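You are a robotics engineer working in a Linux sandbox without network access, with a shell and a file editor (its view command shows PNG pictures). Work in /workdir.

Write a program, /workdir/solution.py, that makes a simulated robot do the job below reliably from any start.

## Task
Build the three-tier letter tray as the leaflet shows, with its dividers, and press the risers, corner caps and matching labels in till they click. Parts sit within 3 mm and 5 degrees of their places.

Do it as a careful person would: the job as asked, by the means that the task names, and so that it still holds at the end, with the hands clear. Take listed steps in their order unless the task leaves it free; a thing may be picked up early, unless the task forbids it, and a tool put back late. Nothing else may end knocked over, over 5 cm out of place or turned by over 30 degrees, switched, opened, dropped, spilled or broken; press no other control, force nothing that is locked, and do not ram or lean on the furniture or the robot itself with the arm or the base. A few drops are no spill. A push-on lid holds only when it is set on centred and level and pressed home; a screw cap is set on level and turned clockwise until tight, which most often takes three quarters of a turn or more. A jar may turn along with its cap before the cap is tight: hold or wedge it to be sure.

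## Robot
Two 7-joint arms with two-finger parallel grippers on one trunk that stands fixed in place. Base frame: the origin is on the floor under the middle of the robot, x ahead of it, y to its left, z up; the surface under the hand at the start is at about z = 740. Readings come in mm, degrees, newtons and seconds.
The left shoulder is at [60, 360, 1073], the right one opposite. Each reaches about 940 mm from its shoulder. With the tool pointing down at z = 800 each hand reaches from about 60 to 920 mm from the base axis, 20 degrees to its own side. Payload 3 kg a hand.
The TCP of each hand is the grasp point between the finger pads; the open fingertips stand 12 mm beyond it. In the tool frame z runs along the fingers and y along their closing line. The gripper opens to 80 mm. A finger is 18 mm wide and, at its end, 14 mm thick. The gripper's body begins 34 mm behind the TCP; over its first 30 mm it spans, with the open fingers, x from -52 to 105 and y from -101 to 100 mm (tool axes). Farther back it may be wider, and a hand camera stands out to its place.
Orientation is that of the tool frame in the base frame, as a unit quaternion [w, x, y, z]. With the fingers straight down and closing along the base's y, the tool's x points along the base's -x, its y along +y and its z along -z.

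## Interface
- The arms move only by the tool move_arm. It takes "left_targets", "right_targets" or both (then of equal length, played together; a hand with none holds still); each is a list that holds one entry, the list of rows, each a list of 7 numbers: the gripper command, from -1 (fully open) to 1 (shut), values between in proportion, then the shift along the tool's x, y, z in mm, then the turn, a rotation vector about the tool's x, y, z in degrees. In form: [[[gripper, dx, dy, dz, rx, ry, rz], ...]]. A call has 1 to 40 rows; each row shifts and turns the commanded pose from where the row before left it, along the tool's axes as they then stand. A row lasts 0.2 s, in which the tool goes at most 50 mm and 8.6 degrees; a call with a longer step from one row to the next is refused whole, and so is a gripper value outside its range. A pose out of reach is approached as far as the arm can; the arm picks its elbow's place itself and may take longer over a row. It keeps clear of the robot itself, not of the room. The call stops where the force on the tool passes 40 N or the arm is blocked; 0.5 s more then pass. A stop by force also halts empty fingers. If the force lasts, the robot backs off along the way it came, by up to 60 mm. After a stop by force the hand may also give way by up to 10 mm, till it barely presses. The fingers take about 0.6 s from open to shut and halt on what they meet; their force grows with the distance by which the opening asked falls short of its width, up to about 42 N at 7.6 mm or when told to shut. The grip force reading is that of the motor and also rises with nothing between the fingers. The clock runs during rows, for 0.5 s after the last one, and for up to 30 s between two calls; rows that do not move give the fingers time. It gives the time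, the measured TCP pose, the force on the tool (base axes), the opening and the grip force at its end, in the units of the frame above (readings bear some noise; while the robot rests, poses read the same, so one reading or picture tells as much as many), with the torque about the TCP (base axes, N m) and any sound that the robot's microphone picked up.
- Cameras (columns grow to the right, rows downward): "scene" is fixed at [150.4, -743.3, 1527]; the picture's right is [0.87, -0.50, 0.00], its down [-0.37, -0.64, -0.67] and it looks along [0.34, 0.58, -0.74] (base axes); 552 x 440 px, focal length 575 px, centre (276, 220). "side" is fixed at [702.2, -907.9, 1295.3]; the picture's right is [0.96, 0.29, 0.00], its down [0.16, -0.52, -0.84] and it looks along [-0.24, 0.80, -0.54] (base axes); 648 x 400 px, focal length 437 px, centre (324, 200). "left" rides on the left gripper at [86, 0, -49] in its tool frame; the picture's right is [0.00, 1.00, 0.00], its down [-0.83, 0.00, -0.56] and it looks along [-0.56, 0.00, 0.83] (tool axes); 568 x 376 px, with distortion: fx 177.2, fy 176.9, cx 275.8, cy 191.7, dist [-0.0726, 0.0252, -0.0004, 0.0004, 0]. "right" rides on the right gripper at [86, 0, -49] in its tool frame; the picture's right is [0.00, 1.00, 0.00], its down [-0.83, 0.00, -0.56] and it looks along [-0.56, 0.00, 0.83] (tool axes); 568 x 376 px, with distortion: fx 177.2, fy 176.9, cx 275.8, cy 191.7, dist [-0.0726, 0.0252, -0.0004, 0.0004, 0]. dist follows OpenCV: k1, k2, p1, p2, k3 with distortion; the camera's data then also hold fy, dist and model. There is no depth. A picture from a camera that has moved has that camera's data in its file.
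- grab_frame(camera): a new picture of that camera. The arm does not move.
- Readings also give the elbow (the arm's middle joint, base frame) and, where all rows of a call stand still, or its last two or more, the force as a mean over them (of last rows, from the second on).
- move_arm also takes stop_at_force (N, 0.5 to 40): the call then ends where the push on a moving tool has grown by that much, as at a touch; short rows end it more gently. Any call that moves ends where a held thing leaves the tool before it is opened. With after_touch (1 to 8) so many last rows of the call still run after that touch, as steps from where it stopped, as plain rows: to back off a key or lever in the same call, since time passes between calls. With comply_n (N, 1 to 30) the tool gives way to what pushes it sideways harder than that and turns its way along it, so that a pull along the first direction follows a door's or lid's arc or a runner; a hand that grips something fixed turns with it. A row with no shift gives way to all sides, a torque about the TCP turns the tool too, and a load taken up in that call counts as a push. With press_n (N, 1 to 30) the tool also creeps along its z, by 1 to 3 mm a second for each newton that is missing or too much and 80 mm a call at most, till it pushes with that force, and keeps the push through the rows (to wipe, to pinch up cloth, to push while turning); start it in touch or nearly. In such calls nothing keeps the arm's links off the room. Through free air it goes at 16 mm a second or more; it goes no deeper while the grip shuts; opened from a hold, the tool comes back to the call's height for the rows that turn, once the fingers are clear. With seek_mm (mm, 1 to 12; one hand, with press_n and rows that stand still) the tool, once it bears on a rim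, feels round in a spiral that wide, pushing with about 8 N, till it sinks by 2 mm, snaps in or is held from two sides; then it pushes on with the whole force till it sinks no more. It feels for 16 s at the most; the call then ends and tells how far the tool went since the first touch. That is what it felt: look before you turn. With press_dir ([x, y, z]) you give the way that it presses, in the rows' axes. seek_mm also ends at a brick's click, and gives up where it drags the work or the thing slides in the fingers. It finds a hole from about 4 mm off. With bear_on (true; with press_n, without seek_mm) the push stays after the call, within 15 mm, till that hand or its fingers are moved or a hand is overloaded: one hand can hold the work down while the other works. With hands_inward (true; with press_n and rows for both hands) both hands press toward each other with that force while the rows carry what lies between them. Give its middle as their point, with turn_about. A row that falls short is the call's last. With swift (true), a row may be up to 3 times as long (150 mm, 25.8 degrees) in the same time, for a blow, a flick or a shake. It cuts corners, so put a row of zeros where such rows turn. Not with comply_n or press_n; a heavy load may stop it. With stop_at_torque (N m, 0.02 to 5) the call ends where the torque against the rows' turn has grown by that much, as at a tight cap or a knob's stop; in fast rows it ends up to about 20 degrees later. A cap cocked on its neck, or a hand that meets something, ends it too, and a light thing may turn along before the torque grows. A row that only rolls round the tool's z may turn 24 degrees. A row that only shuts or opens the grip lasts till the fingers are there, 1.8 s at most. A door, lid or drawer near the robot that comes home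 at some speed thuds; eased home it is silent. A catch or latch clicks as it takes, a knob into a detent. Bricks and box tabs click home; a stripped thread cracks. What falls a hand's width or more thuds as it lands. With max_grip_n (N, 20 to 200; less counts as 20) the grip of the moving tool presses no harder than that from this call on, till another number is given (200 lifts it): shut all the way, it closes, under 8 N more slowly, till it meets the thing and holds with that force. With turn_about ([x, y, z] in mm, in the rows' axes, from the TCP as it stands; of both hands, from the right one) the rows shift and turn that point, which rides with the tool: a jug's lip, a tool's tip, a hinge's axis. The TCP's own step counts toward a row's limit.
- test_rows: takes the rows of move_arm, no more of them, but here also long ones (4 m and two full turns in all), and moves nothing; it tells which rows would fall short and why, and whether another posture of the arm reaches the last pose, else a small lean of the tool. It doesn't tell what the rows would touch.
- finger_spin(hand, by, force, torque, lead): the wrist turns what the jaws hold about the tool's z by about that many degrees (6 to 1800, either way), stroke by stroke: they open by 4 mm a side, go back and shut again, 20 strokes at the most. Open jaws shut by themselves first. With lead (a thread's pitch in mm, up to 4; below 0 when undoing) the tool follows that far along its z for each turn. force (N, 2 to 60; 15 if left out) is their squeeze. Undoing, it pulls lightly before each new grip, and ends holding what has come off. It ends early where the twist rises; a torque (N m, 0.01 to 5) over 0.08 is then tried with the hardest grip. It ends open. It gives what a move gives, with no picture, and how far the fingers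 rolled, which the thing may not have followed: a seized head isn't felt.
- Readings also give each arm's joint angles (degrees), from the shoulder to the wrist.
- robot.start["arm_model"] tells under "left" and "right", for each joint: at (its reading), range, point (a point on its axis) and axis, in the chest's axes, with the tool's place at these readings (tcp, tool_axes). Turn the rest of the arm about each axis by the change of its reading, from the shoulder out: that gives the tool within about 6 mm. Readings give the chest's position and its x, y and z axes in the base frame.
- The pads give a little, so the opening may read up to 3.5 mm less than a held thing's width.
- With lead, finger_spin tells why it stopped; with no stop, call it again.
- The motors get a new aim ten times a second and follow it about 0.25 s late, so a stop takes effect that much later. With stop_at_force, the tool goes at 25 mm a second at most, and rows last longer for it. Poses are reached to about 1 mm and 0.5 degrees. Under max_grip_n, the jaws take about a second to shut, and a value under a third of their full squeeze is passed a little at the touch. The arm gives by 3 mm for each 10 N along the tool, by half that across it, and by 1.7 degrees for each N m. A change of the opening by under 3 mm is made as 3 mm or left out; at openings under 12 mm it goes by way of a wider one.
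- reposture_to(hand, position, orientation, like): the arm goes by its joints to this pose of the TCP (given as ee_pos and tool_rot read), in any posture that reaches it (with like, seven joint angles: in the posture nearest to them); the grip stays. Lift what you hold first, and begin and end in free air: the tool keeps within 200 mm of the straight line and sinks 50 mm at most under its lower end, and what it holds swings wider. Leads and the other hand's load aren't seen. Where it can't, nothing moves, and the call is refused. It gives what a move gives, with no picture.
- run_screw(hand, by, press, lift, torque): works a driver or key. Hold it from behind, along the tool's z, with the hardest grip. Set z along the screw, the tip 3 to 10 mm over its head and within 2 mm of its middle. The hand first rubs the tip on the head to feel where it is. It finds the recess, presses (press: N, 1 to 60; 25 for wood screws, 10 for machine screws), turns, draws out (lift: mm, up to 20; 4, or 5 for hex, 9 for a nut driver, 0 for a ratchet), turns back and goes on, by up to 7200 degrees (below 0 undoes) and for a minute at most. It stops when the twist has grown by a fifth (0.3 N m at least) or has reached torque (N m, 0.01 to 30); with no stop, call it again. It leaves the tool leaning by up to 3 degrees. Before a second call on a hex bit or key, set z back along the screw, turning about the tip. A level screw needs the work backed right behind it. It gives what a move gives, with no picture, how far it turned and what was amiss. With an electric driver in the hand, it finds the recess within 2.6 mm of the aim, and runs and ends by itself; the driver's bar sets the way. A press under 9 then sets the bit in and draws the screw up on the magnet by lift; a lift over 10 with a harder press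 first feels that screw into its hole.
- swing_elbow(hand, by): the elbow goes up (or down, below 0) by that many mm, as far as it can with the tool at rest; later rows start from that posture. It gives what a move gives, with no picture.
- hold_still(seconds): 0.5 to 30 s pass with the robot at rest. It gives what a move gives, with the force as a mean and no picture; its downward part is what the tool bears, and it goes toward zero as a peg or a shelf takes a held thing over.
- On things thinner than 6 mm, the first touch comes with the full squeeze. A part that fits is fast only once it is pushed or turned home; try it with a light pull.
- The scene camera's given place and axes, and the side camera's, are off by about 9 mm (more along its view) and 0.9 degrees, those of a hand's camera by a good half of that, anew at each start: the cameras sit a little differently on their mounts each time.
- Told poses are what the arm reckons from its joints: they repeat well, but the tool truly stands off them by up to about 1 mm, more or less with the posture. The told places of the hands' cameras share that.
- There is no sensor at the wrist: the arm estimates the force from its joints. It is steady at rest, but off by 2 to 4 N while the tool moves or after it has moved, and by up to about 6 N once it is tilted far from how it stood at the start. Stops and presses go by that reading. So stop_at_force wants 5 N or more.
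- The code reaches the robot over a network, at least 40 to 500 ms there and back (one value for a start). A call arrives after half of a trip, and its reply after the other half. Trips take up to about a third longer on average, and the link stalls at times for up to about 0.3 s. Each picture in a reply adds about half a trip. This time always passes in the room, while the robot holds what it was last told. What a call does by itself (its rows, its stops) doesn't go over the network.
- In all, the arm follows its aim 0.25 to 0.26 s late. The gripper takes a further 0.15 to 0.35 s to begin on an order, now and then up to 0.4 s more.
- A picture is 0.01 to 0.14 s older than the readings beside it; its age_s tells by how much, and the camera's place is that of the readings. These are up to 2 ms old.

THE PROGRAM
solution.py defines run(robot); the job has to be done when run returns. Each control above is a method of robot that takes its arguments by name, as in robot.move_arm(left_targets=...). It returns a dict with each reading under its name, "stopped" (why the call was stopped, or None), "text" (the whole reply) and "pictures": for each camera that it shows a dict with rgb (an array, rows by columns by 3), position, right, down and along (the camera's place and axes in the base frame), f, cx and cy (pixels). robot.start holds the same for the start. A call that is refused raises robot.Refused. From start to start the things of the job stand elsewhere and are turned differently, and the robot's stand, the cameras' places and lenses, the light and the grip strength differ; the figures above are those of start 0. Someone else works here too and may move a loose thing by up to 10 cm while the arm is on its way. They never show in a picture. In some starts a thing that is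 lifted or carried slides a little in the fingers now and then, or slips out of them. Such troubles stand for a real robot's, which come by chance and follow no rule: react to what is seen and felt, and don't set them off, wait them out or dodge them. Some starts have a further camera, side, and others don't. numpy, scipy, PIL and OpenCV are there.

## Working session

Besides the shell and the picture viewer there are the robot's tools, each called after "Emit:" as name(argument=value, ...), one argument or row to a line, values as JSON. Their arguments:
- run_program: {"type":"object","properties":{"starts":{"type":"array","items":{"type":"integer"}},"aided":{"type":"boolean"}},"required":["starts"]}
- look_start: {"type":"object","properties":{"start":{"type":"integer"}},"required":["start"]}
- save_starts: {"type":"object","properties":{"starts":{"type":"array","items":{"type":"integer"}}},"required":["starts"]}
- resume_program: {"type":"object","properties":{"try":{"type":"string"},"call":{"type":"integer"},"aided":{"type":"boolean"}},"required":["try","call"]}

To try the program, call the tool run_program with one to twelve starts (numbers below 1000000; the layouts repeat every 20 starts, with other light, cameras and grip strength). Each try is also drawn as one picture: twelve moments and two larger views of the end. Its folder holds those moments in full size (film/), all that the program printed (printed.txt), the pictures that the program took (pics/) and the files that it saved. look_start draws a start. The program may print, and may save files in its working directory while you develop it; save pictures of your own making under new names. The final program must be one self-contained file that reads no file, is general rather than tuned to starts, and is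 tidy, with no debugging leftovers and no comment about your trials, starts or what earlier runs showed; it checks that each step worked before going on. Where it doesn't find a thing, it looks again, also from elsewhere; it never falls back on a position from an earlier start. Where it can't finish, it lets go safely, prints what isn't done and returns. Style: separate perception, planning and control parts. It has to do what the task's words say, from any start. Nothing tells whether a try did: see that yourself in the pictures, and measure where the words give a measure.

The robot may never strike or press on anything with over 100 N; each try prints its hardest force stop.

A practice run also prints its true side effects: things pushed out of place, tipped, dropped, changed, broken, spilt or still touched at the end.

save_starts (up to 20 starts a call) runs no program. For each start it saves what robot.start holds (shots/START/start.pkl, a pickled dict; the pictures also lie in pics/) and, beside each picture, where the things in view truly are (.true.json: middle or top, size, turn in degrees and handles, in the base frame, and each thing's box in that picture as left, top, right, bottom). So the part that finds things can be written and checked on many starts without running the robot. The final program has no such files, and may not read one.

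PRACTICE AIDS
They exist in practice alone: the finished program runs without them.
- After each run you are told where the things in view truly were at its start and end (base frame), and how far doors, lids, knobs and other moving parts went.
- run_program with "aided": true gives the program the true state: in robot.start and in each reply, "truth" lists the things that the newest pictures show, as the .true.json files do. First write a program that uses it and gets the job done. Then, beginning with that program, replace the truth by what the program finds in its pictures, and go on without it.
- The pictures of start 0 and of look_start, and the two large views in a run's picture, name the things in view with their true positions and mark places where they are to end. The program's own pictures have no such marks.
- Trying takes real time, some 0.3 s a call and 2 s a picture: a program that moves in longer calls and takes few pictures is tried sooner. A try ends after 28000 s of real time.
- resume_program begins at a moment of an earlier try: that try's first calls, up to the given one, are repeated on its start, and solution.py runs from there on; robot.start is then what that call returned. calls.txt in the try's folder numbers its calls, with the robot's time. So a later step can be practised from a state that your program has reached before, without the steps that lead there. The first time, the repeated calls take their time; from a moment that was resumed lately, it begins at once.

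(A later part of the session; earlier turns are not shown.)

```bash
cd /workdir && cat src/30_scene.py
```

```text
TABLE_MIDDLE, TABLE_REACH = (520.0, 0.0), (250.0, 600.0)
STANDING = (5, 5, 0.05, 0.1, 0.1, 2)        # how far the guess for a thing that rests at a known height may be off
INVENTORY = {"teal tray": (TRAY, 1), "orange tray": (TRAY, 1), "cream tray": (RIBBED_TRAY, 1), "rack": (RACK, 2),
             "teal label": (LABEL, 1), "orange label": (LABEL, 1), "cream label": (LABEL, 1), "riser": (RISER, 8),
             "cap": (CAP, 4), "divider": (DIVIDER, 2), "leaflet": (LEAFLET, 1)}
SMALL = (RISER, CAP, LABEL, DIVIDER)


class Scene:
    """What is known of the things on the table."""

    def __init__(self):
        self.things = []
        self.bare = []              # spots on the table where nothing unknown lies

    def add(self, name, local, parent=None):
        self.things.append(Thing(name, INVENTORY[name][0], local, parent))
        return self.things[-1]

    def all(self, name):
        return [thing for thing in self.things if thing.name.endswith(name)]

    def __getitem__(self, name):
        return self.all(name)[0]

    def copy(self):
        other = Scene()
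        other.things = [copy.copy(thing) for thing in self.things]
        for thing in other.things:
            if thing.parent in self.things:
                thing.parent = other.things[self.things.index(thing.parent)]
        return other

    def missing(self):
        return [name for name, (_, count) in INVENTORY.items() for _ in range(count - len(self.all(name)))]

    def spare(self, name):
        return [thing for thing in self.all(name) if not thing.fitted]

    def strays(self):
        """The small parts that are in no rack and no seat."""
        return [t for t in self.things if t.parent is None and t.shape in SMALL]

    def family(self, thing):
        """A thing with all that stands in it."""
        return [thing] + [t for child in self.things if child.parent is thing for t in self.family(child)]

    def apart_from(self, *things):
        return [(t.shape, t.pose) for t in self.things if t not in things]

    def floor_under(self, point):
        """The height at which something that falls at this point comes to rest."""
        floors = [TABLE_Z]
        for thing in self.all("tray") + self.all("rack"):
            box = thing.shape.boxes[0]
            if (np.abs(apply(inv(thing.pose), (*point[:2], TABLE_Z))[:2]) < box[:2, 1]).all():
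                floors.append(thing.pose[2, 3] + box[2, 1])
        return max(floors)


def best_views(views, shape, where, count):
    """The views that show most of a shape from closest by."""
    points = apply(where, shape.skin[::1 + len(shape.skin) // 40])
    merits = [view.sees(points).mean() ** 2 / norm(view.camera[:3, 3] - points.mean(0)) for view in views]
    return [views[i] for i in np.argsort(merits)[::-1][:count] if merits[i] > 0]


def colour_at(views, points):
    return np.median(np.vstack([view.colours(points) for view in views]), axis=0)


def warmth(rgb):
    """How much redder than blue a colour is, on a log scale that brightness does not change."""
    return np.log((np.maximum(rgb[..., 0], 0) + 8) / (np.maximum(rgb[..., 2], 0) + 8))


def colour_name(rgb):
    return "teal" if rgb[0] < 0.75 * rgb[1] else "orange" if warmth(rgb) > 0.8 else "cream"


def search_table(shape, z, turn, views, count):
    """Fits of a shape that stands anywhere on the table, each with its views, best first and no two alike."""
    guess = pose((*TABLE_MIDDLE, z))
    top = shape.edges.only(shape.edges.point[:, 2] > -1)
    found = []
    for place in sweep([(level_edges(top.moved(guess), 150), views)], guess, TABLE_REACH, turn, 5.0, count):
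        near = best_views(views, shape, place, 3)
        if near:
            found.append((locate([(shape, SELF)], place, near, 10, 4, (5, 5, 1.5, 0.15, 0.15, 2)), near))
    found.sort(key=lambda entry: -entry[0].merit)
    return [(fit, near) for i, (fit, near) in enumerate(found)
            if fit.score > 0.5 and all(norm(fit.pose[:2, 3] - f.pose[:2, 3]) > 170 for f, _ in found[:i])]


def find_trays(scene, views):
    for fit, near in search_table(TRAY, TABLE_Z, 180, views, 10):
        floor = apply(fit.pose, [(x, y, TRAY_FLOOR) for x in (-40, 0, 40) for y in (-60, 0, 60)])
        colour = colour_name(colour_at(near, floor))
        if not scene.all(colour + " tray"):
            scene.add(colour + " tray", levelled(fit.pose, TABLE_Z + TEAL_FEET * (colour == "teal")))


def find_racks(scene, views):
    for fit, near in search_table(RACK, TABLE_Z + RACK_SIZE[2], 90, views, 8):
        place = levelled(fit.pose, TABLE_Z + RACK_SIZE[2])
        known = scene.all("tray") + scene.all("rack")
        if len(scene.all("rack")) < 2 and all(norm(t.pose[:2, 3] - place[:2, 3]) > 120 for t in known):
            scene.add("rack", place)


def agreement(views, group, others=()):
    """The share of a group's visible edges that the views confirm."""
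    matches = [match_group(view, group, others, 2) for view in views]
    return sum(m.agreeing for m in matches) / max(sum(m.share.sum() for m in matches), 5.0)


def stands_at(scene, shape, where, views, least=0.42):
    """Whether the views show a part of this shape in just this place. Seen edge on, an empty slot looks like a plate."""
    eyes = apply(inv(where), [view.camera[:3, 3] for view in views])
    oblique = [view for view, eye in zip(views, eyes) if shape in (RISER, CAP) or abs(eye[1]) > 0.15 * norm(eye)]
    return any(Fit([(shape, SELF)], where, [view], (1.5, 1.5, 1, 0.5, 0.5, 0.5), FINE,
                   [(t.shape, t.pose) for t in scene.all("rack") + scene.all("tray")]).merit > least
               for view in best_views(oblique or views, shape, where, 2))


def rack_seats(row):
    """What a rack with its holes in this row has seats for, and where."""
    return ([(RISER if x < 50 else CAP, pose((x, row, 0))) for x in RACK_HOLES]
            + [(DIVIDER, pose((RACK_DIVIDER, -row, -RACK_DEPTH)))]
            + [(LABEL, pose((x, -row, -RACK_DEPTH))) for x in RACK_LABELS])


def empty_seats(scene, rack):
    return [(shape, seat) for shape, seat in rack_seats(rack.row)
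            if all(norm(t.local[:3, 3] - seat[:3, 3]) > 10 for t in scene.family(rack)[1:])]


def find_rack_contents(scene, rack, views):
    """Tell which way round a rack stands, and which of its seats hold a riser, a divider or a label."""
    near = best_views(views, RACK, rack.pose, 4)
    if len(scene.family(rack)) == 1:
        ways = itertools.product((rack.pose, rack.pose @ pose(yaw=180)), (-RACK_ROW, RACK_ROW))
        rack.pose, rack.row = max(ways, key=lambda way: agreement(
            near, [(shape, way[0] @ seat) for shape, seat in rack_seats(way[1]) if shape is not CAP], [(RACK, way[0])]))
    for shape, seat in empty_seats(scene, rack):
        where = rack.pose @ seat
        if shape is LABEL and stands_at(scene, shape, where, near):
            top = apply(where, [(x, 0, LABEL_SIZE[2]) for x in range(-20, 21, 5)])
            scene.add(colour_name(colour_at(best_views(near, shape, where, 2), top)) + " label", seat, rack)
        elif shape in (RISER, DIVIDER) and stands_at(scene, shape, where, near):
            scene.add("riser" if shape is RISER else "divider", seat, rack)


def find_leaflet(scene, views):
    middle = np.mean([rack.pose[:2, 3] for rack in scene.all("rack")], axis=0)
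    guess = pose((middle[0] + 260, middle[1], TABLE_Z)) @ twist([0, 0, 0, 0, LEAFLET_LEAN, 0])
    near = best_views(views, LEAFLET, guess, 6)
    low = LEAFLET.edges.point[:, 2] < 2
    sides = LEAFLET.edges.only(np.flatnonzero(~low)[::3])
    fits = [Fit([(LEAFLET, SELF)], place @ pose(shift), near, (10, 10, 1, 0.1, 1, 2), COARSE)
            for place in sweep([(LEAFLET.edges.only(low).moved(guess), near)], guess, (110, 240), 35, 4.0, 6)
            for shift in best_shifts([(view, sides.moved(place), place) for view in near], (0, 200, 0), 3.0, 2)]
    best = max(fits, key=lambda fit: fit.merit)
    if best.score > 0.6:
        scene.add("leaflet", best.pose)


def masked_mean(values, mask, radii, cell):
    """The mean of the unmasked values in a ring about each cell, and the share of the ring that is unmasked."""
    reach = int(radii[1] / cell)
    distance = cell * np.hypot(*np.mgrid[-reach:reach + 1, -reach:reach + 1])
    ring = ((distance >= radii[0]) & (distance <= radii[1])).astype(np.float32)
    share, total = (cv2.filter2D(a.astype(np.float32), -1, ring / ring.sum()) for a in (mask, values * mask))
    return total / np.maximum(share, 1e-3), share


def brown_spots(scene, views, middle, reach, count, cell=2.0):
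    """Places that the views show as a small spot of warmer colour than what is around it, clearest first."""
    blockers = [(t.shape, t.pose, 2.0) for t in scene.things if t.shape not in (RACK, RISER, CAP)]
    xs, ys = (np.arange(m - r, m + r + 1, cell) for m, r in zip(middle, np.broadcast_to(reach, 2)))
    grid = np.stack(np.meshgrid(xs, ys, middle[2:], indexing="ij"), -1)[:, :, 0]
    total, weight = np.zeros(grid.shape[:2]), np.full(grid.shape[:2], 0.02)
    for view in views:
        eye = view.camera[:3, 3]
        distance = norm(grid - eye)
        seen = distance < 480
        behind = grid + (grid - eye) * 10 / (eye[2] - grid[..., 2:])
        seen[seen] = view.sees(behind[seen], blockers, hand_margin=3)
        warm = np.minimum(warmth(view.sample(view.project(grid))), 1.2)
        inner, inner_share = masked_mean(warm, seen, (0, 6.5), cell)
        outer, outer_share = masked_mean(warm, seen, (14, 20), cell)
        trust = (inner_share > 0.7) * (outer_share > 0.3) * (250 / distance) ** 4
        total += trust * (inner - outer)
        weight += trust
    contrast = total / weight
    peaks = highest_peaks(contrast * (contrast == maximum_filter(contrast, int(16 / cell))), count)
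    return [grid[tuple(peak)] for peak in peaks if contrast[tuple(peak)] > 0.35
            and all(norm(cap.middle - grid[tuple(peak)]) > 18 for cap in scene.all("cap"))]


def refit(scene, thing, views, reach=8.0, turn=3.0):
    """Whether a thing, with all that stands in it, is near its known pose. If so, that pose is brought up to date."""
    family, frame = scene.family(thing), pose(thing.pose[:3, 3])
    members = [(t.shape, inv(frame) @ t.pose) for t in family]
    if thing.shape is RACK:
        members += [(HOLE, inv(frame) @ thing.pose @ seat) for shape, seat in empty_seats(scene, thing)
                    if shape in (RISER, CAP)]
    fit = locate(members, frame, views, reach, turn, STANDING, scene.apart_from(*family))
    if fit.score > 0.5:
        thing.root.pose = levelled(fit.pose, frame[2, 3]) @ inv(frame) @ thing.root.pose
    return fit.score > 0.5


def find_moved(scene, thing, views):
    """Whether a tray or a rack is found within a hand's length of its known pose."""
    root, start = thing.root, thing.root.pose
    on_root = inv(start) @ thing.pose
    edges = level_edges(thing.shape.edges.moved(thing.pose), 150)
    for place in sweep([(edges, views)], thing.pose, 130, 90 if thing.shape in TRAYS else 45, 4.0, 6):
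        root.pose = place @ inv(on_root)
        if refit(scene, thing, views):
            return True
    root.pose = start
    return False


def calibrate_on(scene, views):
    """Refine a camera's mount from the trays and racks that several of its views show."""
    things = scene.all("tray") + scene.all("rack")
    heights = [thing.pose[2, 3] for thing in things]
    sightings = [(thing, [view for view in views if norm(view.camera[:3, 3] - thing.pose[:3, 3]) < 450
                          and view.sees(apply(thing.pose, thing.shape.skin[::20])).mean() > 0.6]) for thing in things]
    mount, score = calibrate(views, [sighting for sighting in sightings if len(sighting[1]) > 1])
    for thing, z in zip(things, heights):
        thing.pose = levelled(thing.pose, z)
    return mount, score


def between_pads(shape, held):
    local = apply(held, shape.skin)
    return ((np.abs(local[:, :2]) < (PAD_X + 2, 30)).all(1) & (local[:, 2] < PAD_TIP)).any()


def fit_in_hand(part, guess, view, others, play):
    """Fit a held part near a guess, which may be off by play: mm across and along the sight, and degrees."""
    x, _, z = apply(inv(view.tool) @ guess, part.shape.middle) - view.mount[:3, 3]
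    frame = view.tool @ pitched(np.degrees(np.arctan2(x, z)))
    frame[:3, 3] = part.parent.pose[:3, 3]
    fit = Fit([(part.shape, inv(frame) @ guess)], frame, [view], play, FINE, others)
    return fit, fit.pose @ inv(frame) @ guess


def at_likely_distance(part, where, view):
    """One view hardly tells how far off a small part is: it has stayed near where it was, or has slid straight down."""
    if part.shape not in (RISER, CAP, LABEL):
        return where
    pinched = (inv(part.local) @ PINCH)[:3, 3]
    moved = apply(where, pinched) - apply(part.pose, pinched)
    sight = apply(where, part.shape.middle) - view.camera[:3, 3]
    weights = np.array([1, 1, 0.05 if norm(np.cross(moved, sight)) > 1.5 * norm(sight) else 1])
    return shifted(where, -sight * (moved @ (weights * sight)) / (sight @ (weights * sight)))


def refit_held(scene, part, view):
    """Whether a part shows in the fingers, and where. The pads leave it free to slide down and to turn between them."""
    others = scene.apart_from(part)
    aside, sag = 0.5 if part.shape is LABEL else 0.2, 3.0 if part.shape in TRAYS else 0.5
    best, where = fit_in_hand(part, part.pose, view, others, (
        1, aside, 1 if part.shape is DIVIDER else 2, sag, 0.3 if part.shape in (CAP, LABEL) else 1.5, 0.2))
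    to_beat = 1.15 * best.merit
    plumb = view.tool @ pitched(np.degrees(np.arctan2(-view.tool[2, 0], -view.tool[2, 2])))
    for turn in (0, -6, 6, -12, 12, -20, 20, -30, 30, -42, 42, -55, 55):
        if best.score > (0.8 if abs(turn) < 30 else 0.55):
            break
        slid = shifted(view.tool, 18 * plumb[:3, 2]) @ PINCH @ pitched(turn) @ inv(PINCH) @ part.local
        edges = visible_edges(view, [(part.shape, slid)], ())
        edges = edges.only(slice(None, None, 1 + len(edges.point) // 80))
        for shift in best_shifts([(view, edges, plumb)], (3, 0, 22), 1.0, 2 if turn else 4):
            guess = shifted(slid, plumb[:3, :3] @ shift)
            if between_pads(part.shape, inv(view.tool) @ guess):
                fit, found = fit_in_hand(part, guess, view, others, (1, aside, 1, sag, 2 if turn else 0.5, 0.3))
                merit = fit.merit * (0.9 - abs(turn) / 250 if turn else 1)
                if merit > to_beat:
                    best, where, to_beat = fit, found, merit
    if best.score > 0.5:
        part.pose = at_likely_distance(part, where, view)
    return best.score > 0.5


class BrownPatch:
    """The part of a picture round a cap, split into what is brown and what is not."""

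    ZOOM, HALF = 3, 36
    HULLS = [np.vstack([Edges.ring((0, 0, z), r - 0.2, step=r / 4).point for z, r in profile])
             for profile in (CAP.profile[1:4], CAP.profile[4:-1])]

    def __init__(self, view, near, others):
        self.view, self.corner = view, view.project(near) - self.HALF
        steps = np.arange(2 * self.HALF * self.ZOOM) / self.ZOOM
        pixels = self.corner + np.stack(np.meshgrid(steps, steps), -1)
        colours = cv2.GaussianBlur(view.sample(pixels), (0, 0), 1.5)
        coarse = pixels[1::self.ZOOM, 1::self.ZOOM]
        at_cap, beyond = (view.on_level(coarse.reshape(-1, 2), z) for z in (near[2], near[2] - 12))
        open_to_view = (view.sees(at_cap, [(s, p, 0.5) for s, p in others]) & (norm(at_cap - near) < 24)
                        & view.sees(beyond, [(s, p, 1.5) for s, p in others if s not in (RACK, RISER, LEAFLET)]))
        self.valid = np.kron(open_to_view.reshape(coarse.shape[:2]), np.ones((self.ZOOM, self.ZOOM), bool))
        warm = warmth(colours)
        plain, brown = np.percentile(warm[self.valid], (35, 95)) if self.valid.any() else (0, 0)
        self.brown = self.valid & (warm > plain + max(0.25, 0.6 * (brown - plain)))

    def overlap(self, where):
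        """How many cells are both brown and covered by a cap at this pose, and how many are either."""
        drawn = np.zeros(self.brown.shape, np.uint8)
        for hull in self.HULLS:
            pixels = (self.view.project(apply(where, hull)) - self.corner) * self.ZOOM
            cv2.fillConvexPoly(drawn, cv2.convexHull(np.rint(16 * pixels).astype(np.int32)), 1, shift=4)
        drawn = (drawn > 0) & self.valid
        return np.count_nonzero(drawn & self.brown), np.count_nonzero(drawn | self.brown)


def fit_cap(scene, cap, views, tilts=CAP_RESTS):
    """How well the views show a stray cap near its known place, by its colour and its edges, and how it rests."""
    near, others = np.r_[cap.middle[:2], scene.floor_under(cap.middle) + 10], scene.apart_from(cap)
    patches = [BrownPatch(view, near, others) for view in views]
    seen = [p.view.on_level(p.corner + np.argwhere(p.brown)[:, ::-1] / p.ZOOM, near[2]) for p in patches]
    middle = np.median(np.vstack(seen + [near[None]]), axis=0)[:2]

    def placed(values, rest):
        return shifted(pose(yaw=6 * values[2]) @ rest, (*values[:2], 0))

    def misfit(values, rest):
        both, either = np.sum([patch.overlap(placed(values, rest)) for patch in patches], axis=0)
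        return 1 - both / max(either, 500)

    results = []
    for tilt in tilts:
        rest = resting(CAP, pitched(tilt), (-3 * np.sin(np.radians(tilt)), 0), scene.floor_under(middle))
        starts = [np.r_[middle, turn / 6] for turn in (range(0, 360, 20) if tilt % 180 else [0])]
        for start in sorted(starts, key=lambda values: misfit(values, rest))[:5]:
            found = minimize(misfit, start, (rest,), "Nelder-Mead", options=dict(
                initial_simplex=start + np.r_[np.zeros((1, 3)), 2 * np.eye(3)], xatol=0.1, fatol=0.002))
            where = placed(found.x * (1, 1, tilt % 180 > 0), rest)
            frame = pose(apply(where, CAP.middle))
            fit = Fit([(CAP, inv(frame) @ where)], frame, views, (1, 1, 0.1, 0.1, 0.1, 8 if tilt % 180 else 0.1), FINE, others)
            results.append(((1 - found.fun + fit.score) / 2, fit.pose @ inv(frame) @ where))
    return max(results, key=lambda result: result[0])


def find_caps(scene, views):
    """Add the caps that are not known yet: those in the racks' holes, and strays that want a closer look."""
    for spot in brown_spots(scene, views, (*TABLE_MIDDLE, TABLE_Z + 19), (280, 560), 6)[:4 - len(scene.all("cap"))]:
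        holes = [(seat, rack) for rack in scene.all("rack") for shape, seat in empty_seats(scene, rack)
                 if shape is CAP and norm((rack.pose @ seat)[:2, 3] - spot[:2]) < 7]
        scene.add("cap", *(holes[0] if holes else [pose((*spot[:2], TABLE_Z + CAP_PIN))])).sure = bool(holes)


def lying(shape):
    """How a fallen riser, label or divider is turned when it lies along x."""
    return pitched(90) @ pose(yaw=0 if shape is RISER else 90)


def sweep_lying(shape, views, middle, floor, reach, cell, count):
    """The poses near middle at which the views best show a part that lies on the height floor."""
    where = resting(shape, lying(shape), middle[:2], floor)
    frame = pose(apply(where, shape.middle))
    edges = level_edges(shape.edges_from(apply(inv(where), frame[:3, 3] + 300 * UP)).moved(where), 80)
    if shape is not RISER:
        edges = edges.only(edges.point[:, 2] > floor + 1)
    return [place @ inv(frame) @ where for place in sweep([(edges, views)], frame, reach, 180, cell, count)]


def fit_lying(scene, part, views, guesses, leans=((0, 0),)):
    """How well the views show a lying part near one of the guesses, perhaps leaning on something, and its pose."""
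    others, results = scene.apart_from(part), []
    for guess, (about_x, about_y) in itertools.product(guesses, leans):
        middle = apply(guess, part.shape.middle)
        where = resting(part.shape, guess @ inv(lying(part.shape)) @ twist([0, 0, 0, about_x, about_y, 0])
                        @ lying(part.shape), middle[:2], scene.floor_under(middle))
        frame, leaning = pose(apply(where, part.shape.middle)), bool(about_x or about_y)
        fit = Fit([(part.shape, inv(frame) @ where)], frame, views,
                  (5, 5, 4, 8, 8, 5) if leaning else (3, 3, 0.05, 0.1, 0.1, 5), COARSE if leaning else FINE, others)
        results.append((fit.merit * (0.85 if leaning else 1), fit.pose @ inv(frame) @ where))
    return max(results, key=lambda result: result[0])


def fit_fallen(scene, part, views):
    """How well close views show a stray riser, label or divider near its known place, and its pose."""
    guesses = sweep_lying(part.shape, [view.without(scene.apart_from(part)) for view in views], part.middle,
                          scene.floor_under(part.middle), 35, 1.5, 4)
    merit, where = fit_lying(scene, part, views, guesses)
    if merit < 0.7:
        leans = [(0, angle) for angle in (-30, -15, 15, 30)] + [(angle, 0) for angle in (-20, -8, 8, 20)] * (
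            part.shape is not RISER)
        merit, where = max((merit, where), fit_lying(scene, part, views, guesses, leans), key=lambda r: r[0])
    if tilt_of(part.pose) < 20:
        upright = resting(part.shape, pose(yaw=yaw_of(part.pose)), part.middle[:2], scene.floor_under(part.middle))
        fit = locate([(part.shape, SELF)], upright, views, 5, 4, STANDING, scene.apart_from(part))
        if fit.merit > merit:
            return fit.merit, fit.pose
    if part.shape is RISER:
        x, y, _ = -where[2, :3]
        return merit, where @ pose(yaw=np.degrees(np.arctan2(y, x)))
    return merit, text_upright(where, views) if part.shape is LABEL else where


def text_upright(where, views):
    """This pose of a lying label or the one with top and bottom swapped, whichever has the lettering near its top."""
    face = LABEL_SIZE[1] / 2 * np.sign(where[2, 1])

    def lettering(way):
        band = apply(way, [(x, face, z) for x in np.arange(-16, 16.1, 0.7) for z in (18, 20, 21.5)])
        return sum(np.log(np.maximum(view.colours(band).sum(1), 1)).std() for view in views)

    return max(where, where @ twist([0, 0, LABEL_SIZE[2], 0, 180, 0]), key=lettering)


def likely_places(scene, part, views):
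    """Poses near which the views suggest that a lost part lies, likeliest first."""
    stands = [t for t in scene.all("rack") + scene.all("tray") if scene.floor_under(t.middle) > TABLE_Z + 8]
    areas = {round(scene.floor_under(t.middle)): (t.middle[:2] if t.shape in TRAYS else TABLE_MIDDLE,
                                                  130 if t.shape in TRAYS else (250, 300)) for t in stands}
    areas[TABLE_Z + 2] = (TABLE_MIDDLE, (280, 580))
    if part.shape is CAP:
        return [pose(spot) for floor, (middle, reach) in sorted(areas.items(), reverse=True)
                for spot in brown_spots(scene, views, (*middle, floor + 15), reach, 8)
                if abs(scene.floor_under(spot) - floor) < 5]
    blanked, found = [view.without(scene.apart_from(part)) for view in views], []
    for floor, (middle, reach) in areas.items():
        for guess in sweep_lying(part.shape, blanked, middle, floor, reach, 3.0, 12):
            near = best_views(views, part.shape, guess, 3)
            if near and abs(scene.floor_under(apply(guess, part.shape.middle)) - floor) < 13:
                found.append(fit_lying(scene, part, near, [guess]))
    found.sort(key=lambda result: -result[0])
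    middles = [apply(where, part.shape.middle) for _, where in found]
    return [where for i, (_, where) in enumerate(found) if all(norm(middles[i] - m) > 35 for m in middles[:i])]


def bare_spots(scene, views):
    """Places on the table where the views show nothing but known things."""
    xs, ys = np.arange(310.0, 641, 5), np.arange(-520.0, 521, 5)
    busy = np.max([view.without(scene.apart_from()).edge_grid(xs, ys, TABLE_Z).max(0) for view in views], axis=0)
    busy = cv2.blur((busy > 128).astype(np.float32), (15, 15))
    return [np.array([xs[i], ys[j]]) for i in range(6, len(xs) - 6, 4) for j in range(6, len(ys) - 6, 4)
            if busy[i, j] < 0.15]
```

```bash
cd /workdir && cat src/40_planning.py
```

```text
# ======================================================================== planning

SIDES = {"left": 1, "right": -1}
OPPOSITE = {"left": "right", "right": "left"}
WRIST_RANGE, STEEPEST = 150.0, 55.0
ROOMY = 15.0                # a gap beyond this is as good as any

# The leaflet's steps, part by part: which part goes into which tray, and where.
Step = collections.namedtuple("Step", "name tray seat")


def tier(colour, corner_part):
    return ([Step(colour + " label", colour + " tray", pose((0, POCKET_Y, POCKET_FLOOR)))]
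            + [Step(corner_part, colour + " tray", pose((*corner, TRAY_HEIGHT))) for corner in CORNERS])


ON_RISERS = pose((0, 0, TRAY_HEIGHT + RISER_BODY))
STEPS = [*tier("teal", "riser"), Step("orange tray", "teal tray", ON_RISERS),
         *tier("orange", "riser"), Step("cream tray", "orange tray", ON_RISERS),
         *tier("cream", "cap"), *(Step("divider", "cream tray", pose((0, y, TRAY_FLOOR))) for y in SLOT_YS)]


def shoulder(side):
    return np.array([60.0, 360.0 * SIDES[side], 1073.0])


def wrist_of(tool):
    return tool[:3, 3] - 210 * tool[:3, 2]


def wrist_middle(side, tool):
    """The heading that a tool in this place has when the wrist is in the middle of its range."""
    x, y, _ = wrist_of(tool) - shoulder(side)
    return np.degrees(np.arctan2(y, x)) - 45.0 * SIDES[side]


def wrist_turn(side, tool):
    return wrap(heading(tool) - wrist_middle(side, tool))


def strain(side, tool):
    """How awkward a pose is for an arm: 0 if easy, infinite if out of its range."""
    reach = norm((wrist_of(tool) - shoulder(side))[:2])
    turn = abs(wrist_turn(side, tool))
    across = -tool[1, 3] * SIDES[side]
    if turn > WRIST_RANGE or not 260 < reach < 780 or across > 300:
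        return np.inf
    return max(0, turn - 100) / 40 + max(0, reach - 520) / 100 + max(0, 330 - reach) / 50 + max(0, across - 100) / 50


def work_strain(side, tool):
    """The same for a pose in which a part is taken up or pushed home, which goes best with the tool upright."""
    tilt = norm(lean(tool))
    return strain(side, tool) + tilt / 10 if tilt < STEEPEST else np.inf


def between(side, stops, step, turn=8.0):
    """Poses that follow on from the first stop through the others, with the wrist going the way that it can."""
    spans = [np.r_[t[:3, 3], wrist_middle(side, t) + wrist_turn(side, t), lean(t)] for t in stops]
    poses = []
    for a, b in zip(spans, spans[1:]):
        count = np.ceil(max(norm(b[:3] - a[:3]) / step, (abs(b[3] - a[3]) + norm(b[4:] - a[4:])) / turn, 1e-6))
        poses += [nudged(tool_pose(c[:3], c[3]), [0, 0, 0, *c[4:]]) for c in np.linspace(a, b, int(count) + 1)[1:]]
    return poses


def backed_off(tool, distance):
    return tool @ pose((0, 0, -distance))


def viewpoint(eye, yaw=0.0, pitch=20.0):
    """The tool's pose that puts its camera at eye."""
    tool = tool_pose((0, 0, 0), yaw, pitch)
    return shifted(tool, eye - (tool @ NOMINAL_MOUNT)[:3, 3])


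class Obstacles:
    """All that a hand must keep clear of."""

    def __init__(self, placed_shapes):
        points = np.vstack([apply(where, shape.skin) for shape, where in placed_shapes] + [[0, 0, 0]])
        self.points = np.asfortranarray(points[np.argsort(points[:, 2])])
        self.known = {}

    def gap(self, shape, where, beside=False):
        """How far a shape is from the obstacles; with beside, only from those that reach up to it."""
        hull = apply(where, shape.hull)
        low, high, bottom = hull.min(0) - ROOMY - 3, hull.max(0) + ROOMY + 3, hull[:, 2].min()
        level = self.points[slice(*np.searchsorted(self.points[:, 2], (bottom - 0.7 if beside else low[2], high[2])))]
        x, y, _ = level.T
        local = apply(inv(where), level[(x > low[0]) & (x < high[0]) & (y > low[1]) & (y < high[1])])
        near = ((local > shape.low - ROOMY - 3) & (local < shape.high + ROOMY + 3)).all(1)
        above_table = ROOMY if beside and bottom > TABLE_Z + 0.7 else bottom - TABLE_Z
        return min(shape.distance(local[near]), above_table)

    def hand_gap(self, side, tool, opening):
        """The least gap of the fingers, the hand and the wrist, up to ROOMY."""
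        toward = apply(inv(tool), shoulder(side))
        wrist = tool @ pose(yaw=np.degrees(np.arctan2(toward[1], toward[0])))
        gap = ROOMY
        for shape, where, margin in ((HAND, tool, 2), (fingers(round(opening)), tool, 0), (WRIST, wrist, 2)):
            if gap > 0:
                gap = min(gap, self.gap(shape, where, beside=not margin) - margin)
        return gap

    def cost(self, side, tool, opening):
        """What speaks against bringing a hand straight down to this pose; infinite if it cannot be done."""
        key = (side, round(opening), *np.round(tool[:3].ravel(), 1))
            cost, gap = work_strain(side, tool), ROOMY
            for height in (0, 15, 40, 80, 140):
                if np.isfinite(cost) and gap > 1:
                    gap = min(gap, self.hand_gap(side, raised(tool, height), opening))
            self.known[key] = cost + tightness(gap)

    def clear_height(self, side, tool, opening):
        """This pose, raised if need be till the hand has room."""
        while self.hand_gap(side, tool, opening) < ROOMY - 3:
            tool = raised(tool, 15)
        return tool

    def route(self, side, start, end, opening, load=None):
        """Stops that lead up from start, across as low as is safe, and down to end. load is (shape, in the tool)."""
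        def clear(tool):
            carried = load is None or self.gap(load[0], tool @ load[1]) >= ROOMY - 3
            return carried and self.hand_gap(side, tool, opening) >= ROOMY - 5

        halfway = between(side, [start, end], 20.0)
        halfway = halfway[len(halfway) // 2]
        detour = shifted(halfway, (min(start[0, 3], end[0, 3], 400.0) - halfway[0, 3], 0, 0))
        for z in max(start[2, 3], end[2, 3], TABLE_Z + 75) + np.arange(0, 300, 15):
            for corners in ([start, end], [start, detour, end]):
                stops = [at_height(corner, z) for corner in corners]
                if all(clear(tool) for tool in between(side, stops, 20.0)[::-1] + stops[:1]):
                    return stops + [end]
        raise Trouble(f"there is no free way for the {side} arm")


def tightness(gap):
    return max(20 / gap - 20 / ROOMY, 0) if gap > 1 else np.inf


# A hold is the tool's pose in a part's own frame, the width that the jaws read there give or take slack, and their
# opening before and after. Only a hold from the top leaves the part free to go into its seat.
Hold = collections.namedtuple("Hold", "tool width slack opening cost from_top")
ALL_ROUND, ALONG, ACROSS, LEANS = range(0, 360, 15), (0, 180), (90, 270), (0, -12, 12, -24, 24)
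ON_HEAD, ON_SIDE, ASKEW = [pitched(180)], [pitched(-90)], [pitched(-CAP_RESTS[1])]
ON_FACE = [pose(yaw=turn) @ pitched(-90) for turn in ACROSS]


def holds(width, tips, yaws, pitches=(0,), spots=((0, 0),), rests=None, cost=0.0):
    """Holds over some spots, with the fingertips down to the height tips, on a part that stands or rests like this."""
    found = []
    for rest, spot, yaw, pitch in itertools.product(rests or [SELF], spots, yaws, pitches):
        depth = FINGER_TIP * np.cos(np.radians(pitch)) + PAD_X * abs(np.sin(np.radians(pitch)))
        opening = width + (12 if width < 25 else 8)
        tool = rest @ tool_pose((*spot, tips + depth), yaw, pitch)
        found.append(Hold(tool, width, 2.5 if rests else 1.5, opening, cost, not rests))
    return found


def rough_holds(part):
    """Ways to pinch a stray from above however it lies, good only for moving it. The jaws turn it as they shut."""
    found = []
    for yaw in ALL_ROUND:
        frame = pose((*part.middle[:2], 0), yaw)
        x, y, z = apply(inv(frame) @ part.pose, part.shape.wires).T
        for along in max(np.ptp(x) / 2 - PAD_X, 4) * np.array([0, -1, 1]):
            near = np.abs(x - along) < PAD_X + 3
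            width, across = np.ptp(y[near]), (y[near].min() + y[near].max()) / 2
            if width < 68:
                found += holds(width, z[near].min() + 1, [0], LEANS, [(along, across)], [inv(part.pose) @ frame],
                               cost=4 + width / 8 + abs(along) / 30)
    return [hold._replace(slack=hold.width - 1.5) for hold in found]


TRAY_HOLDS = [hold for x, side in itertools.product((-WALL_X, WALL_X), (-1, 1))
              for hold in holds(2.8, 6, [90 * side], spots=[(x, -12 * side)])]
HOLDS = {
    TRAY: TRAY_HOLDS,
    RIBBED_TRAY: TRAY_HOLDS,
    RISER: (holds(13.1, 14, ALL_ROUND, LEANS)
            + holds(13.1, -5, ALONG, LEANS, [(4, 0)], ON_SIDE)
            + holds(13.1, -5, ALONG, LEANS, [(23, 0), (36, 0)], ON_SIDE, cost=1)
            + holds(60.0, -5, ACROSS, (0,), [(23, -4), (23, 0), (23, 4)], ON_SIDE, cost=3)),
    CAP: (holds(16.7, 2.5, ALL_ROUND, LEANS + (-36, 36))
          + holds(6.3, -7, ALONG, (0,), [(-11, 0)], ON_SIDE, cost=1)
          + holds(6.3, 0.5, ALL_ROUND, rests=ON_HEAD, cost=1)
          + holds(16.7, -9, ALL_ROUND, LEANS, rests=ON_HEAD)
          + holds(16.7, -6, ALONG, LEANS, [(5, 0)], ON_SIDE) + holds(18.0, -6, ACROSS, LEANS, [(2, 0)], ON_SIDE, cost=2)
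          + holds(16.7, -5, ALONG, LEANS, [(5, 0)], ASKEW) + holds(18.0, -5, ACROSS, LEANS, [(4, 0)], ASKEW, cost=3)),
    LABEL: (holds(4.1, 13, ALONG, LEANS) + holds(47.0, 13, ACROSS, cost=4) + holds(47.0, 17, ACROSS, cost=5)
            + holds(47.0, -1.5, ALONG, (0,), [(2, 0), (6, 0), (14, 0)], ON_FACE)
            + holds(27.0, -1.5, ACROSS, (0,), [(14, 0)], ON_FACE)),
    DIVIDER: (holds(2.3, 24, ALONG, LEANS) + holds(2.3, 24, ALONG, (0,), [(-25, 0), (25, 0)], cost=2)
              + holds(37.0, -0.5, ACROSS, (0,), [(19, -58), (19, 0), (19, 58)], ON_FACE)),
}
SYMMETRY = {RISER: ALL_ROUND, CAP: ALL_ROUND, LABEL: ALONG, DIVIDER: ALONG, TRAY: (0,), RIBBED_TRAY: (0,)}

# An arm takes a part by a hold and brings it to the pose goal. There the other hand may take it over by a second hold.
Plan = collections.namedtuple("Plan", "cost side hold goal second")


def best_seating(obstacles, side, shape, hold, seat):
    """The best way for a hand to bring what it holds into a seat: its cost, and the part's pose there."""
    best = (np.inf, None)
    for turn in SYMMETRY[shape]:
        where = seat @ pose(yaw=turn)
        if work_strain(side, where @ hold.tool) < best[0]:
            cost = obstacles.cost(side, where @ hold.tool, hold.opening)
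            best = min(best, (cost, where), key=lambda entry: entry[0])
    return best


def ranked_plans(scene, part, usable, go_on):
    """Plans that begin by taking a part up, cheapest first. go_on gives the further cost, the goal and the second hold."""
    obstacles = Obstacles(scene.apart_from(*scene.family(part)))
    where, ready = part.pose, []
    options = [(hold.cost + work_strain(side, where @ hold.tool), side, hold) for hold in usable for side in SIDES]
    for least, side, hold in sorted((o for o in options if np.isfinite(o[0])), key=lambda option: option[0]):
        while ready and ready[0].cost <= least:
            yield ready.pop(0)
        cost = hold.cost + obstacles.cost(side, where @ hold.tool, hold.opening)
        if np.isfinite(cost):
            more, goal, second = go_on(obstacles, side, hold)
            if np.isfinite(more):
                ready = sorted(ready + [Plan(cost + more, side, hold, goal, second)], key=lambda plan: plan.cost)
    yield from ready


def direct_plans(scene, part, seat):
    """Plans in which one hand brings a part to its seat."""
    return ranked_plans(scene, part, [hold for hold in HOLDS[part.shape] if hold.from_top],
                        lambda obstacles, side, hold: (*best_seating(obstacles, side, part.shape, hold, seat), None))


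def meeting_pose(side, giver, taker, place):
    """The pose of a part at which two hands on it, each from its own side, lean alike."""
    half = np.arccos(np.clip(giver[:3, 2] @ taker[:3, 2], -1, 1)) / 2
    inward, down = np.array([0, -SIDES[side] * np.sin(half), 0]), -UP * np.cos(half)
    turn, _ = Rotation.align_vectors([down + inward, down - inward, (-1, 0, 1)],
                                     [giver[:3, 2], taker[:3, 2], giver[:3, 0]], [1, 1, 0.001])
    return twist([*place, *turn.as_rotvec(degrees=True)])


def finger_gap(first, second):
    """The least gap between the fingers of two hands that pass a part from one hold to another."""
    offset = inv(first.tool) @ second.tool
    pairs = [(fingers(round(a)), fingers(round(b))) for a, b in (
        (first.width, second.opening), (first.width, second.width), (first.opening, second.width))]
    return min(min(a.distance(apply(offset, b.wires)), b.distance(apply(inv(offset), a.wires))) for a, b in pairs)


def handover_plans(scene, part, seat):
    """Plans for a part that lies on its side or head: one hand turns it up, the other takes it from the top."""
    top = max(apply(thing.pose, thing.shape.high)[2] for thing in scene.things if thing.shape is not LEAFLET)
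    place = (460, 0, max(top + 100, 920))
    seconds = [hold for hold in HOLDS[part.shape] if hold.from_top and norm(lean(hold.tool)) < 1
               and round(heading(hold.tool)) % 90 == 0]
    seconds += [hold._replace(tool=raised(hold.tool, 6), cost=hold.cost + 1) for hold in seconds if part.shape is not CAP]

    def go_on(obstacles, side, hold):
        best, other = (np.inf, None, None), OPPOSITE[side]
        for second in seconds:
            goal = meeting_pose(side, hold.tool, second.tool, place)
            giver, taker = goal @ hold.tool, goal @ second.tool
            cost = second.cost + strain(side, giver) + strain(other, taker)
            if cost < best[0]:
                cost += tightness(finger_gap(hold, second)) / 4
            if cost < best[0]:
                cost += tightness(min(Obstacles([(HAND, giver)]).hand_gap(other, taker, second.opening),
                                      obstacles.hand_gap(side, giver, 80), obstacles.hand_gap(other, taker, 80)))
            if cost < best[0]:
                cost += best_seating(obstacles, other, part.shape, second, seat)[0]
                best = min(best, (cost, goal, second), key=lambda entry: entry[0])
        return best

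    passable = [hold for hold in HOLDS[part.shape] if not hold.from_top and norm(lean(part.pose @ hold.tool)) < STEEPEST]
    return ranked_plans(scene, part, [hold for hold in passable if any(finger_gap(hold, s) > 1 for s in seconds)], go_on)


def seating_plans(scene, part, seat):
    return itertools.chain(direct_plans(scene, part, seat), handover_plans(scene, part, seat))


def resting_places(scene, part, turned):
    """Poses in which a part, tilted like this, could rest on the bare table away from the stack, nearest first."""
    obstacles = Obstacles(scene.apart_from(part))
    room = 35 + norm(part.shape.high - part.shape.low) / 2 * (part.shape in SMALL)
    stack, taken = scene["teal tray"].middle[:2], [part.middle[:2]]
    for spot in sorted(scene.bare, key=lambda spot: norm(spot - part.middle[:2])):
        if (norm(spot - stack) > 260 and norm(spot - taken).min() > 40 and scene.floor_under(spot) == TABLE_Z
                and norm(obstacles.points[:, :2] - spot).min() > room):
            taken.append(spot)
            for turn in (0, 90, -90, 180):
                goal = resting(part.shape, pose(yaw=turn) @ turned, spot, TABLE_Z)
                if obstacles.gap(part.shape, raised(goal, 2), beside=True) > ROOMY - 3:
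                    yield goal


def best_setting_down(obstacles, side, hold, goals):
    """The first of some goals at which a hand can set a part down with ease, or else the best: its cost, and that goal."""
    best = (np.inf, None)
    for goal in goals:
        tool = raised(goal @ hold.tool, 2)
        if work_strain(side, tool) < best[0]:
            best = min(best, (obstacles.cost(side, tool, hold.opening), goal), key=lambda entry: entry[0])
        if best[0] < 1 + norm(lean(tool)) / 10:
            break
    return best


def foreseen(scene, part, steps):
    """The scene as it will be when a part is wanted, that part in it, and its seat. Strays are wanted first."""
    future = scene.copy()
    twin = future.things[scene.things.index(part)]
    wanted = [index for index, step in enumerate(steps) if step.name == part.name][0 if part.parent is None else -1]
    for step in steps[:wanted]:
        for other in [thing for thing in future.spare(step.name) if thing is not twin][:1]:
            other.attach(future[step.tray], step.seat)
            other.fitted = True
    return future, twin, future[steps[wanted].tray].pose @ steps[wanted].seat


def shifting_plans(scene, part, steps):
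    """Plans that only move a part, if they can to a place from which it can be brought to its seat when it is wanted."""
    future, twin, seat = foreseen(scene, part, steps)

    def handy(goal):
        twin.attach(None, goal)
        return any(seating_plans(future, twin, seat))

    places = list(itertools.islice(resting_places(scene, part, part.pose), 28))
    goals = list(itertools.islice(filter(handy, places), 8)) or places[:8]
    return ranked_plans(scene, part, HOLDS[part.shape] + (rough_holds(part) if part.parent is None else []),
                        lambda obstacles, side, hold: (*best_setting_down(obstacles, side, hold, goals), None))


def taking_order(scene, steps):
    """The parts that would do for the next step: strays, then those that the growing stack will hem in most."""
    def effort(*situation):
        return next((plan.cost for plan in direct_plans(*situation)), 100)

    def rank(part):
        return (effort(scene, part, seat) * 1.3 - effort(*foreseen(scene, part, steps))
                + norm(part.middle - seat[:3, 3]) / 300)

    seat, parts = scene[steps[0].tray].pose @ steps[0].seat, scene.spare(steps[0].name)
    return [part for part in parts if part.parent is None] + sorted((p for p in parts if p.parent is not None), key=rank)


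def close_viewpoints(scene, part, reachable):
    """Two poses, as (side, tool), from which one arm's camera sees a part from close by and from different sides."""
    obstacles = Obstacles(scene.apart_from())
    size = norm(part.shape.high - part.shape.low)
    points = apply(part.pose, part.shape.wires[::1 + len(part.shape.wires) // 12])
    slopes = (60, 45, 30) if part.shape is CAP else (30, 45)         # from above, a cap's head hides its pin
    options = []
    for yaw, rise, slope in itertools.product(range(0, 360, 30), (0, 25, 55, 95, 150, 220), slopes):
        eye = part.middle + pose(yaw=yaw)[:3, :3] @ (-np.tan(np.radians(slope)), 0, 1) * (65 + size / 2 + rise)
        hidden = np.any([shape.hides(apply(inv(where), eye), apply(inv(where), points), 1)
                         for shape, where in scene.apart_from(part, part.parent)], axis=0).mean()
        tool, cost = viewpoint(eye, yaw, 0), norm(eye - part.middle) / 40 + 10 * hidden + abs(slope - slopes[0]) / 7
        options += [(cost + strain(side, tool), side, tool) for side in SIDES]
    chosen = []
    for cost, side, tool in sorted(options, key=lambda option: option[0]):
        differs = all(side == s and 55 < abs(wrap(heading(tool) - heading(t))) < 155 for s, t in chosen)
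        if len(chosen) < 2 and differs and np.isfinite(cost):
            if obstacles.cost(side, tool, 80) - strain(side, tool) < 1 and reachable(side, tool):
                chosen.append((side, tool))
    return chosen
```

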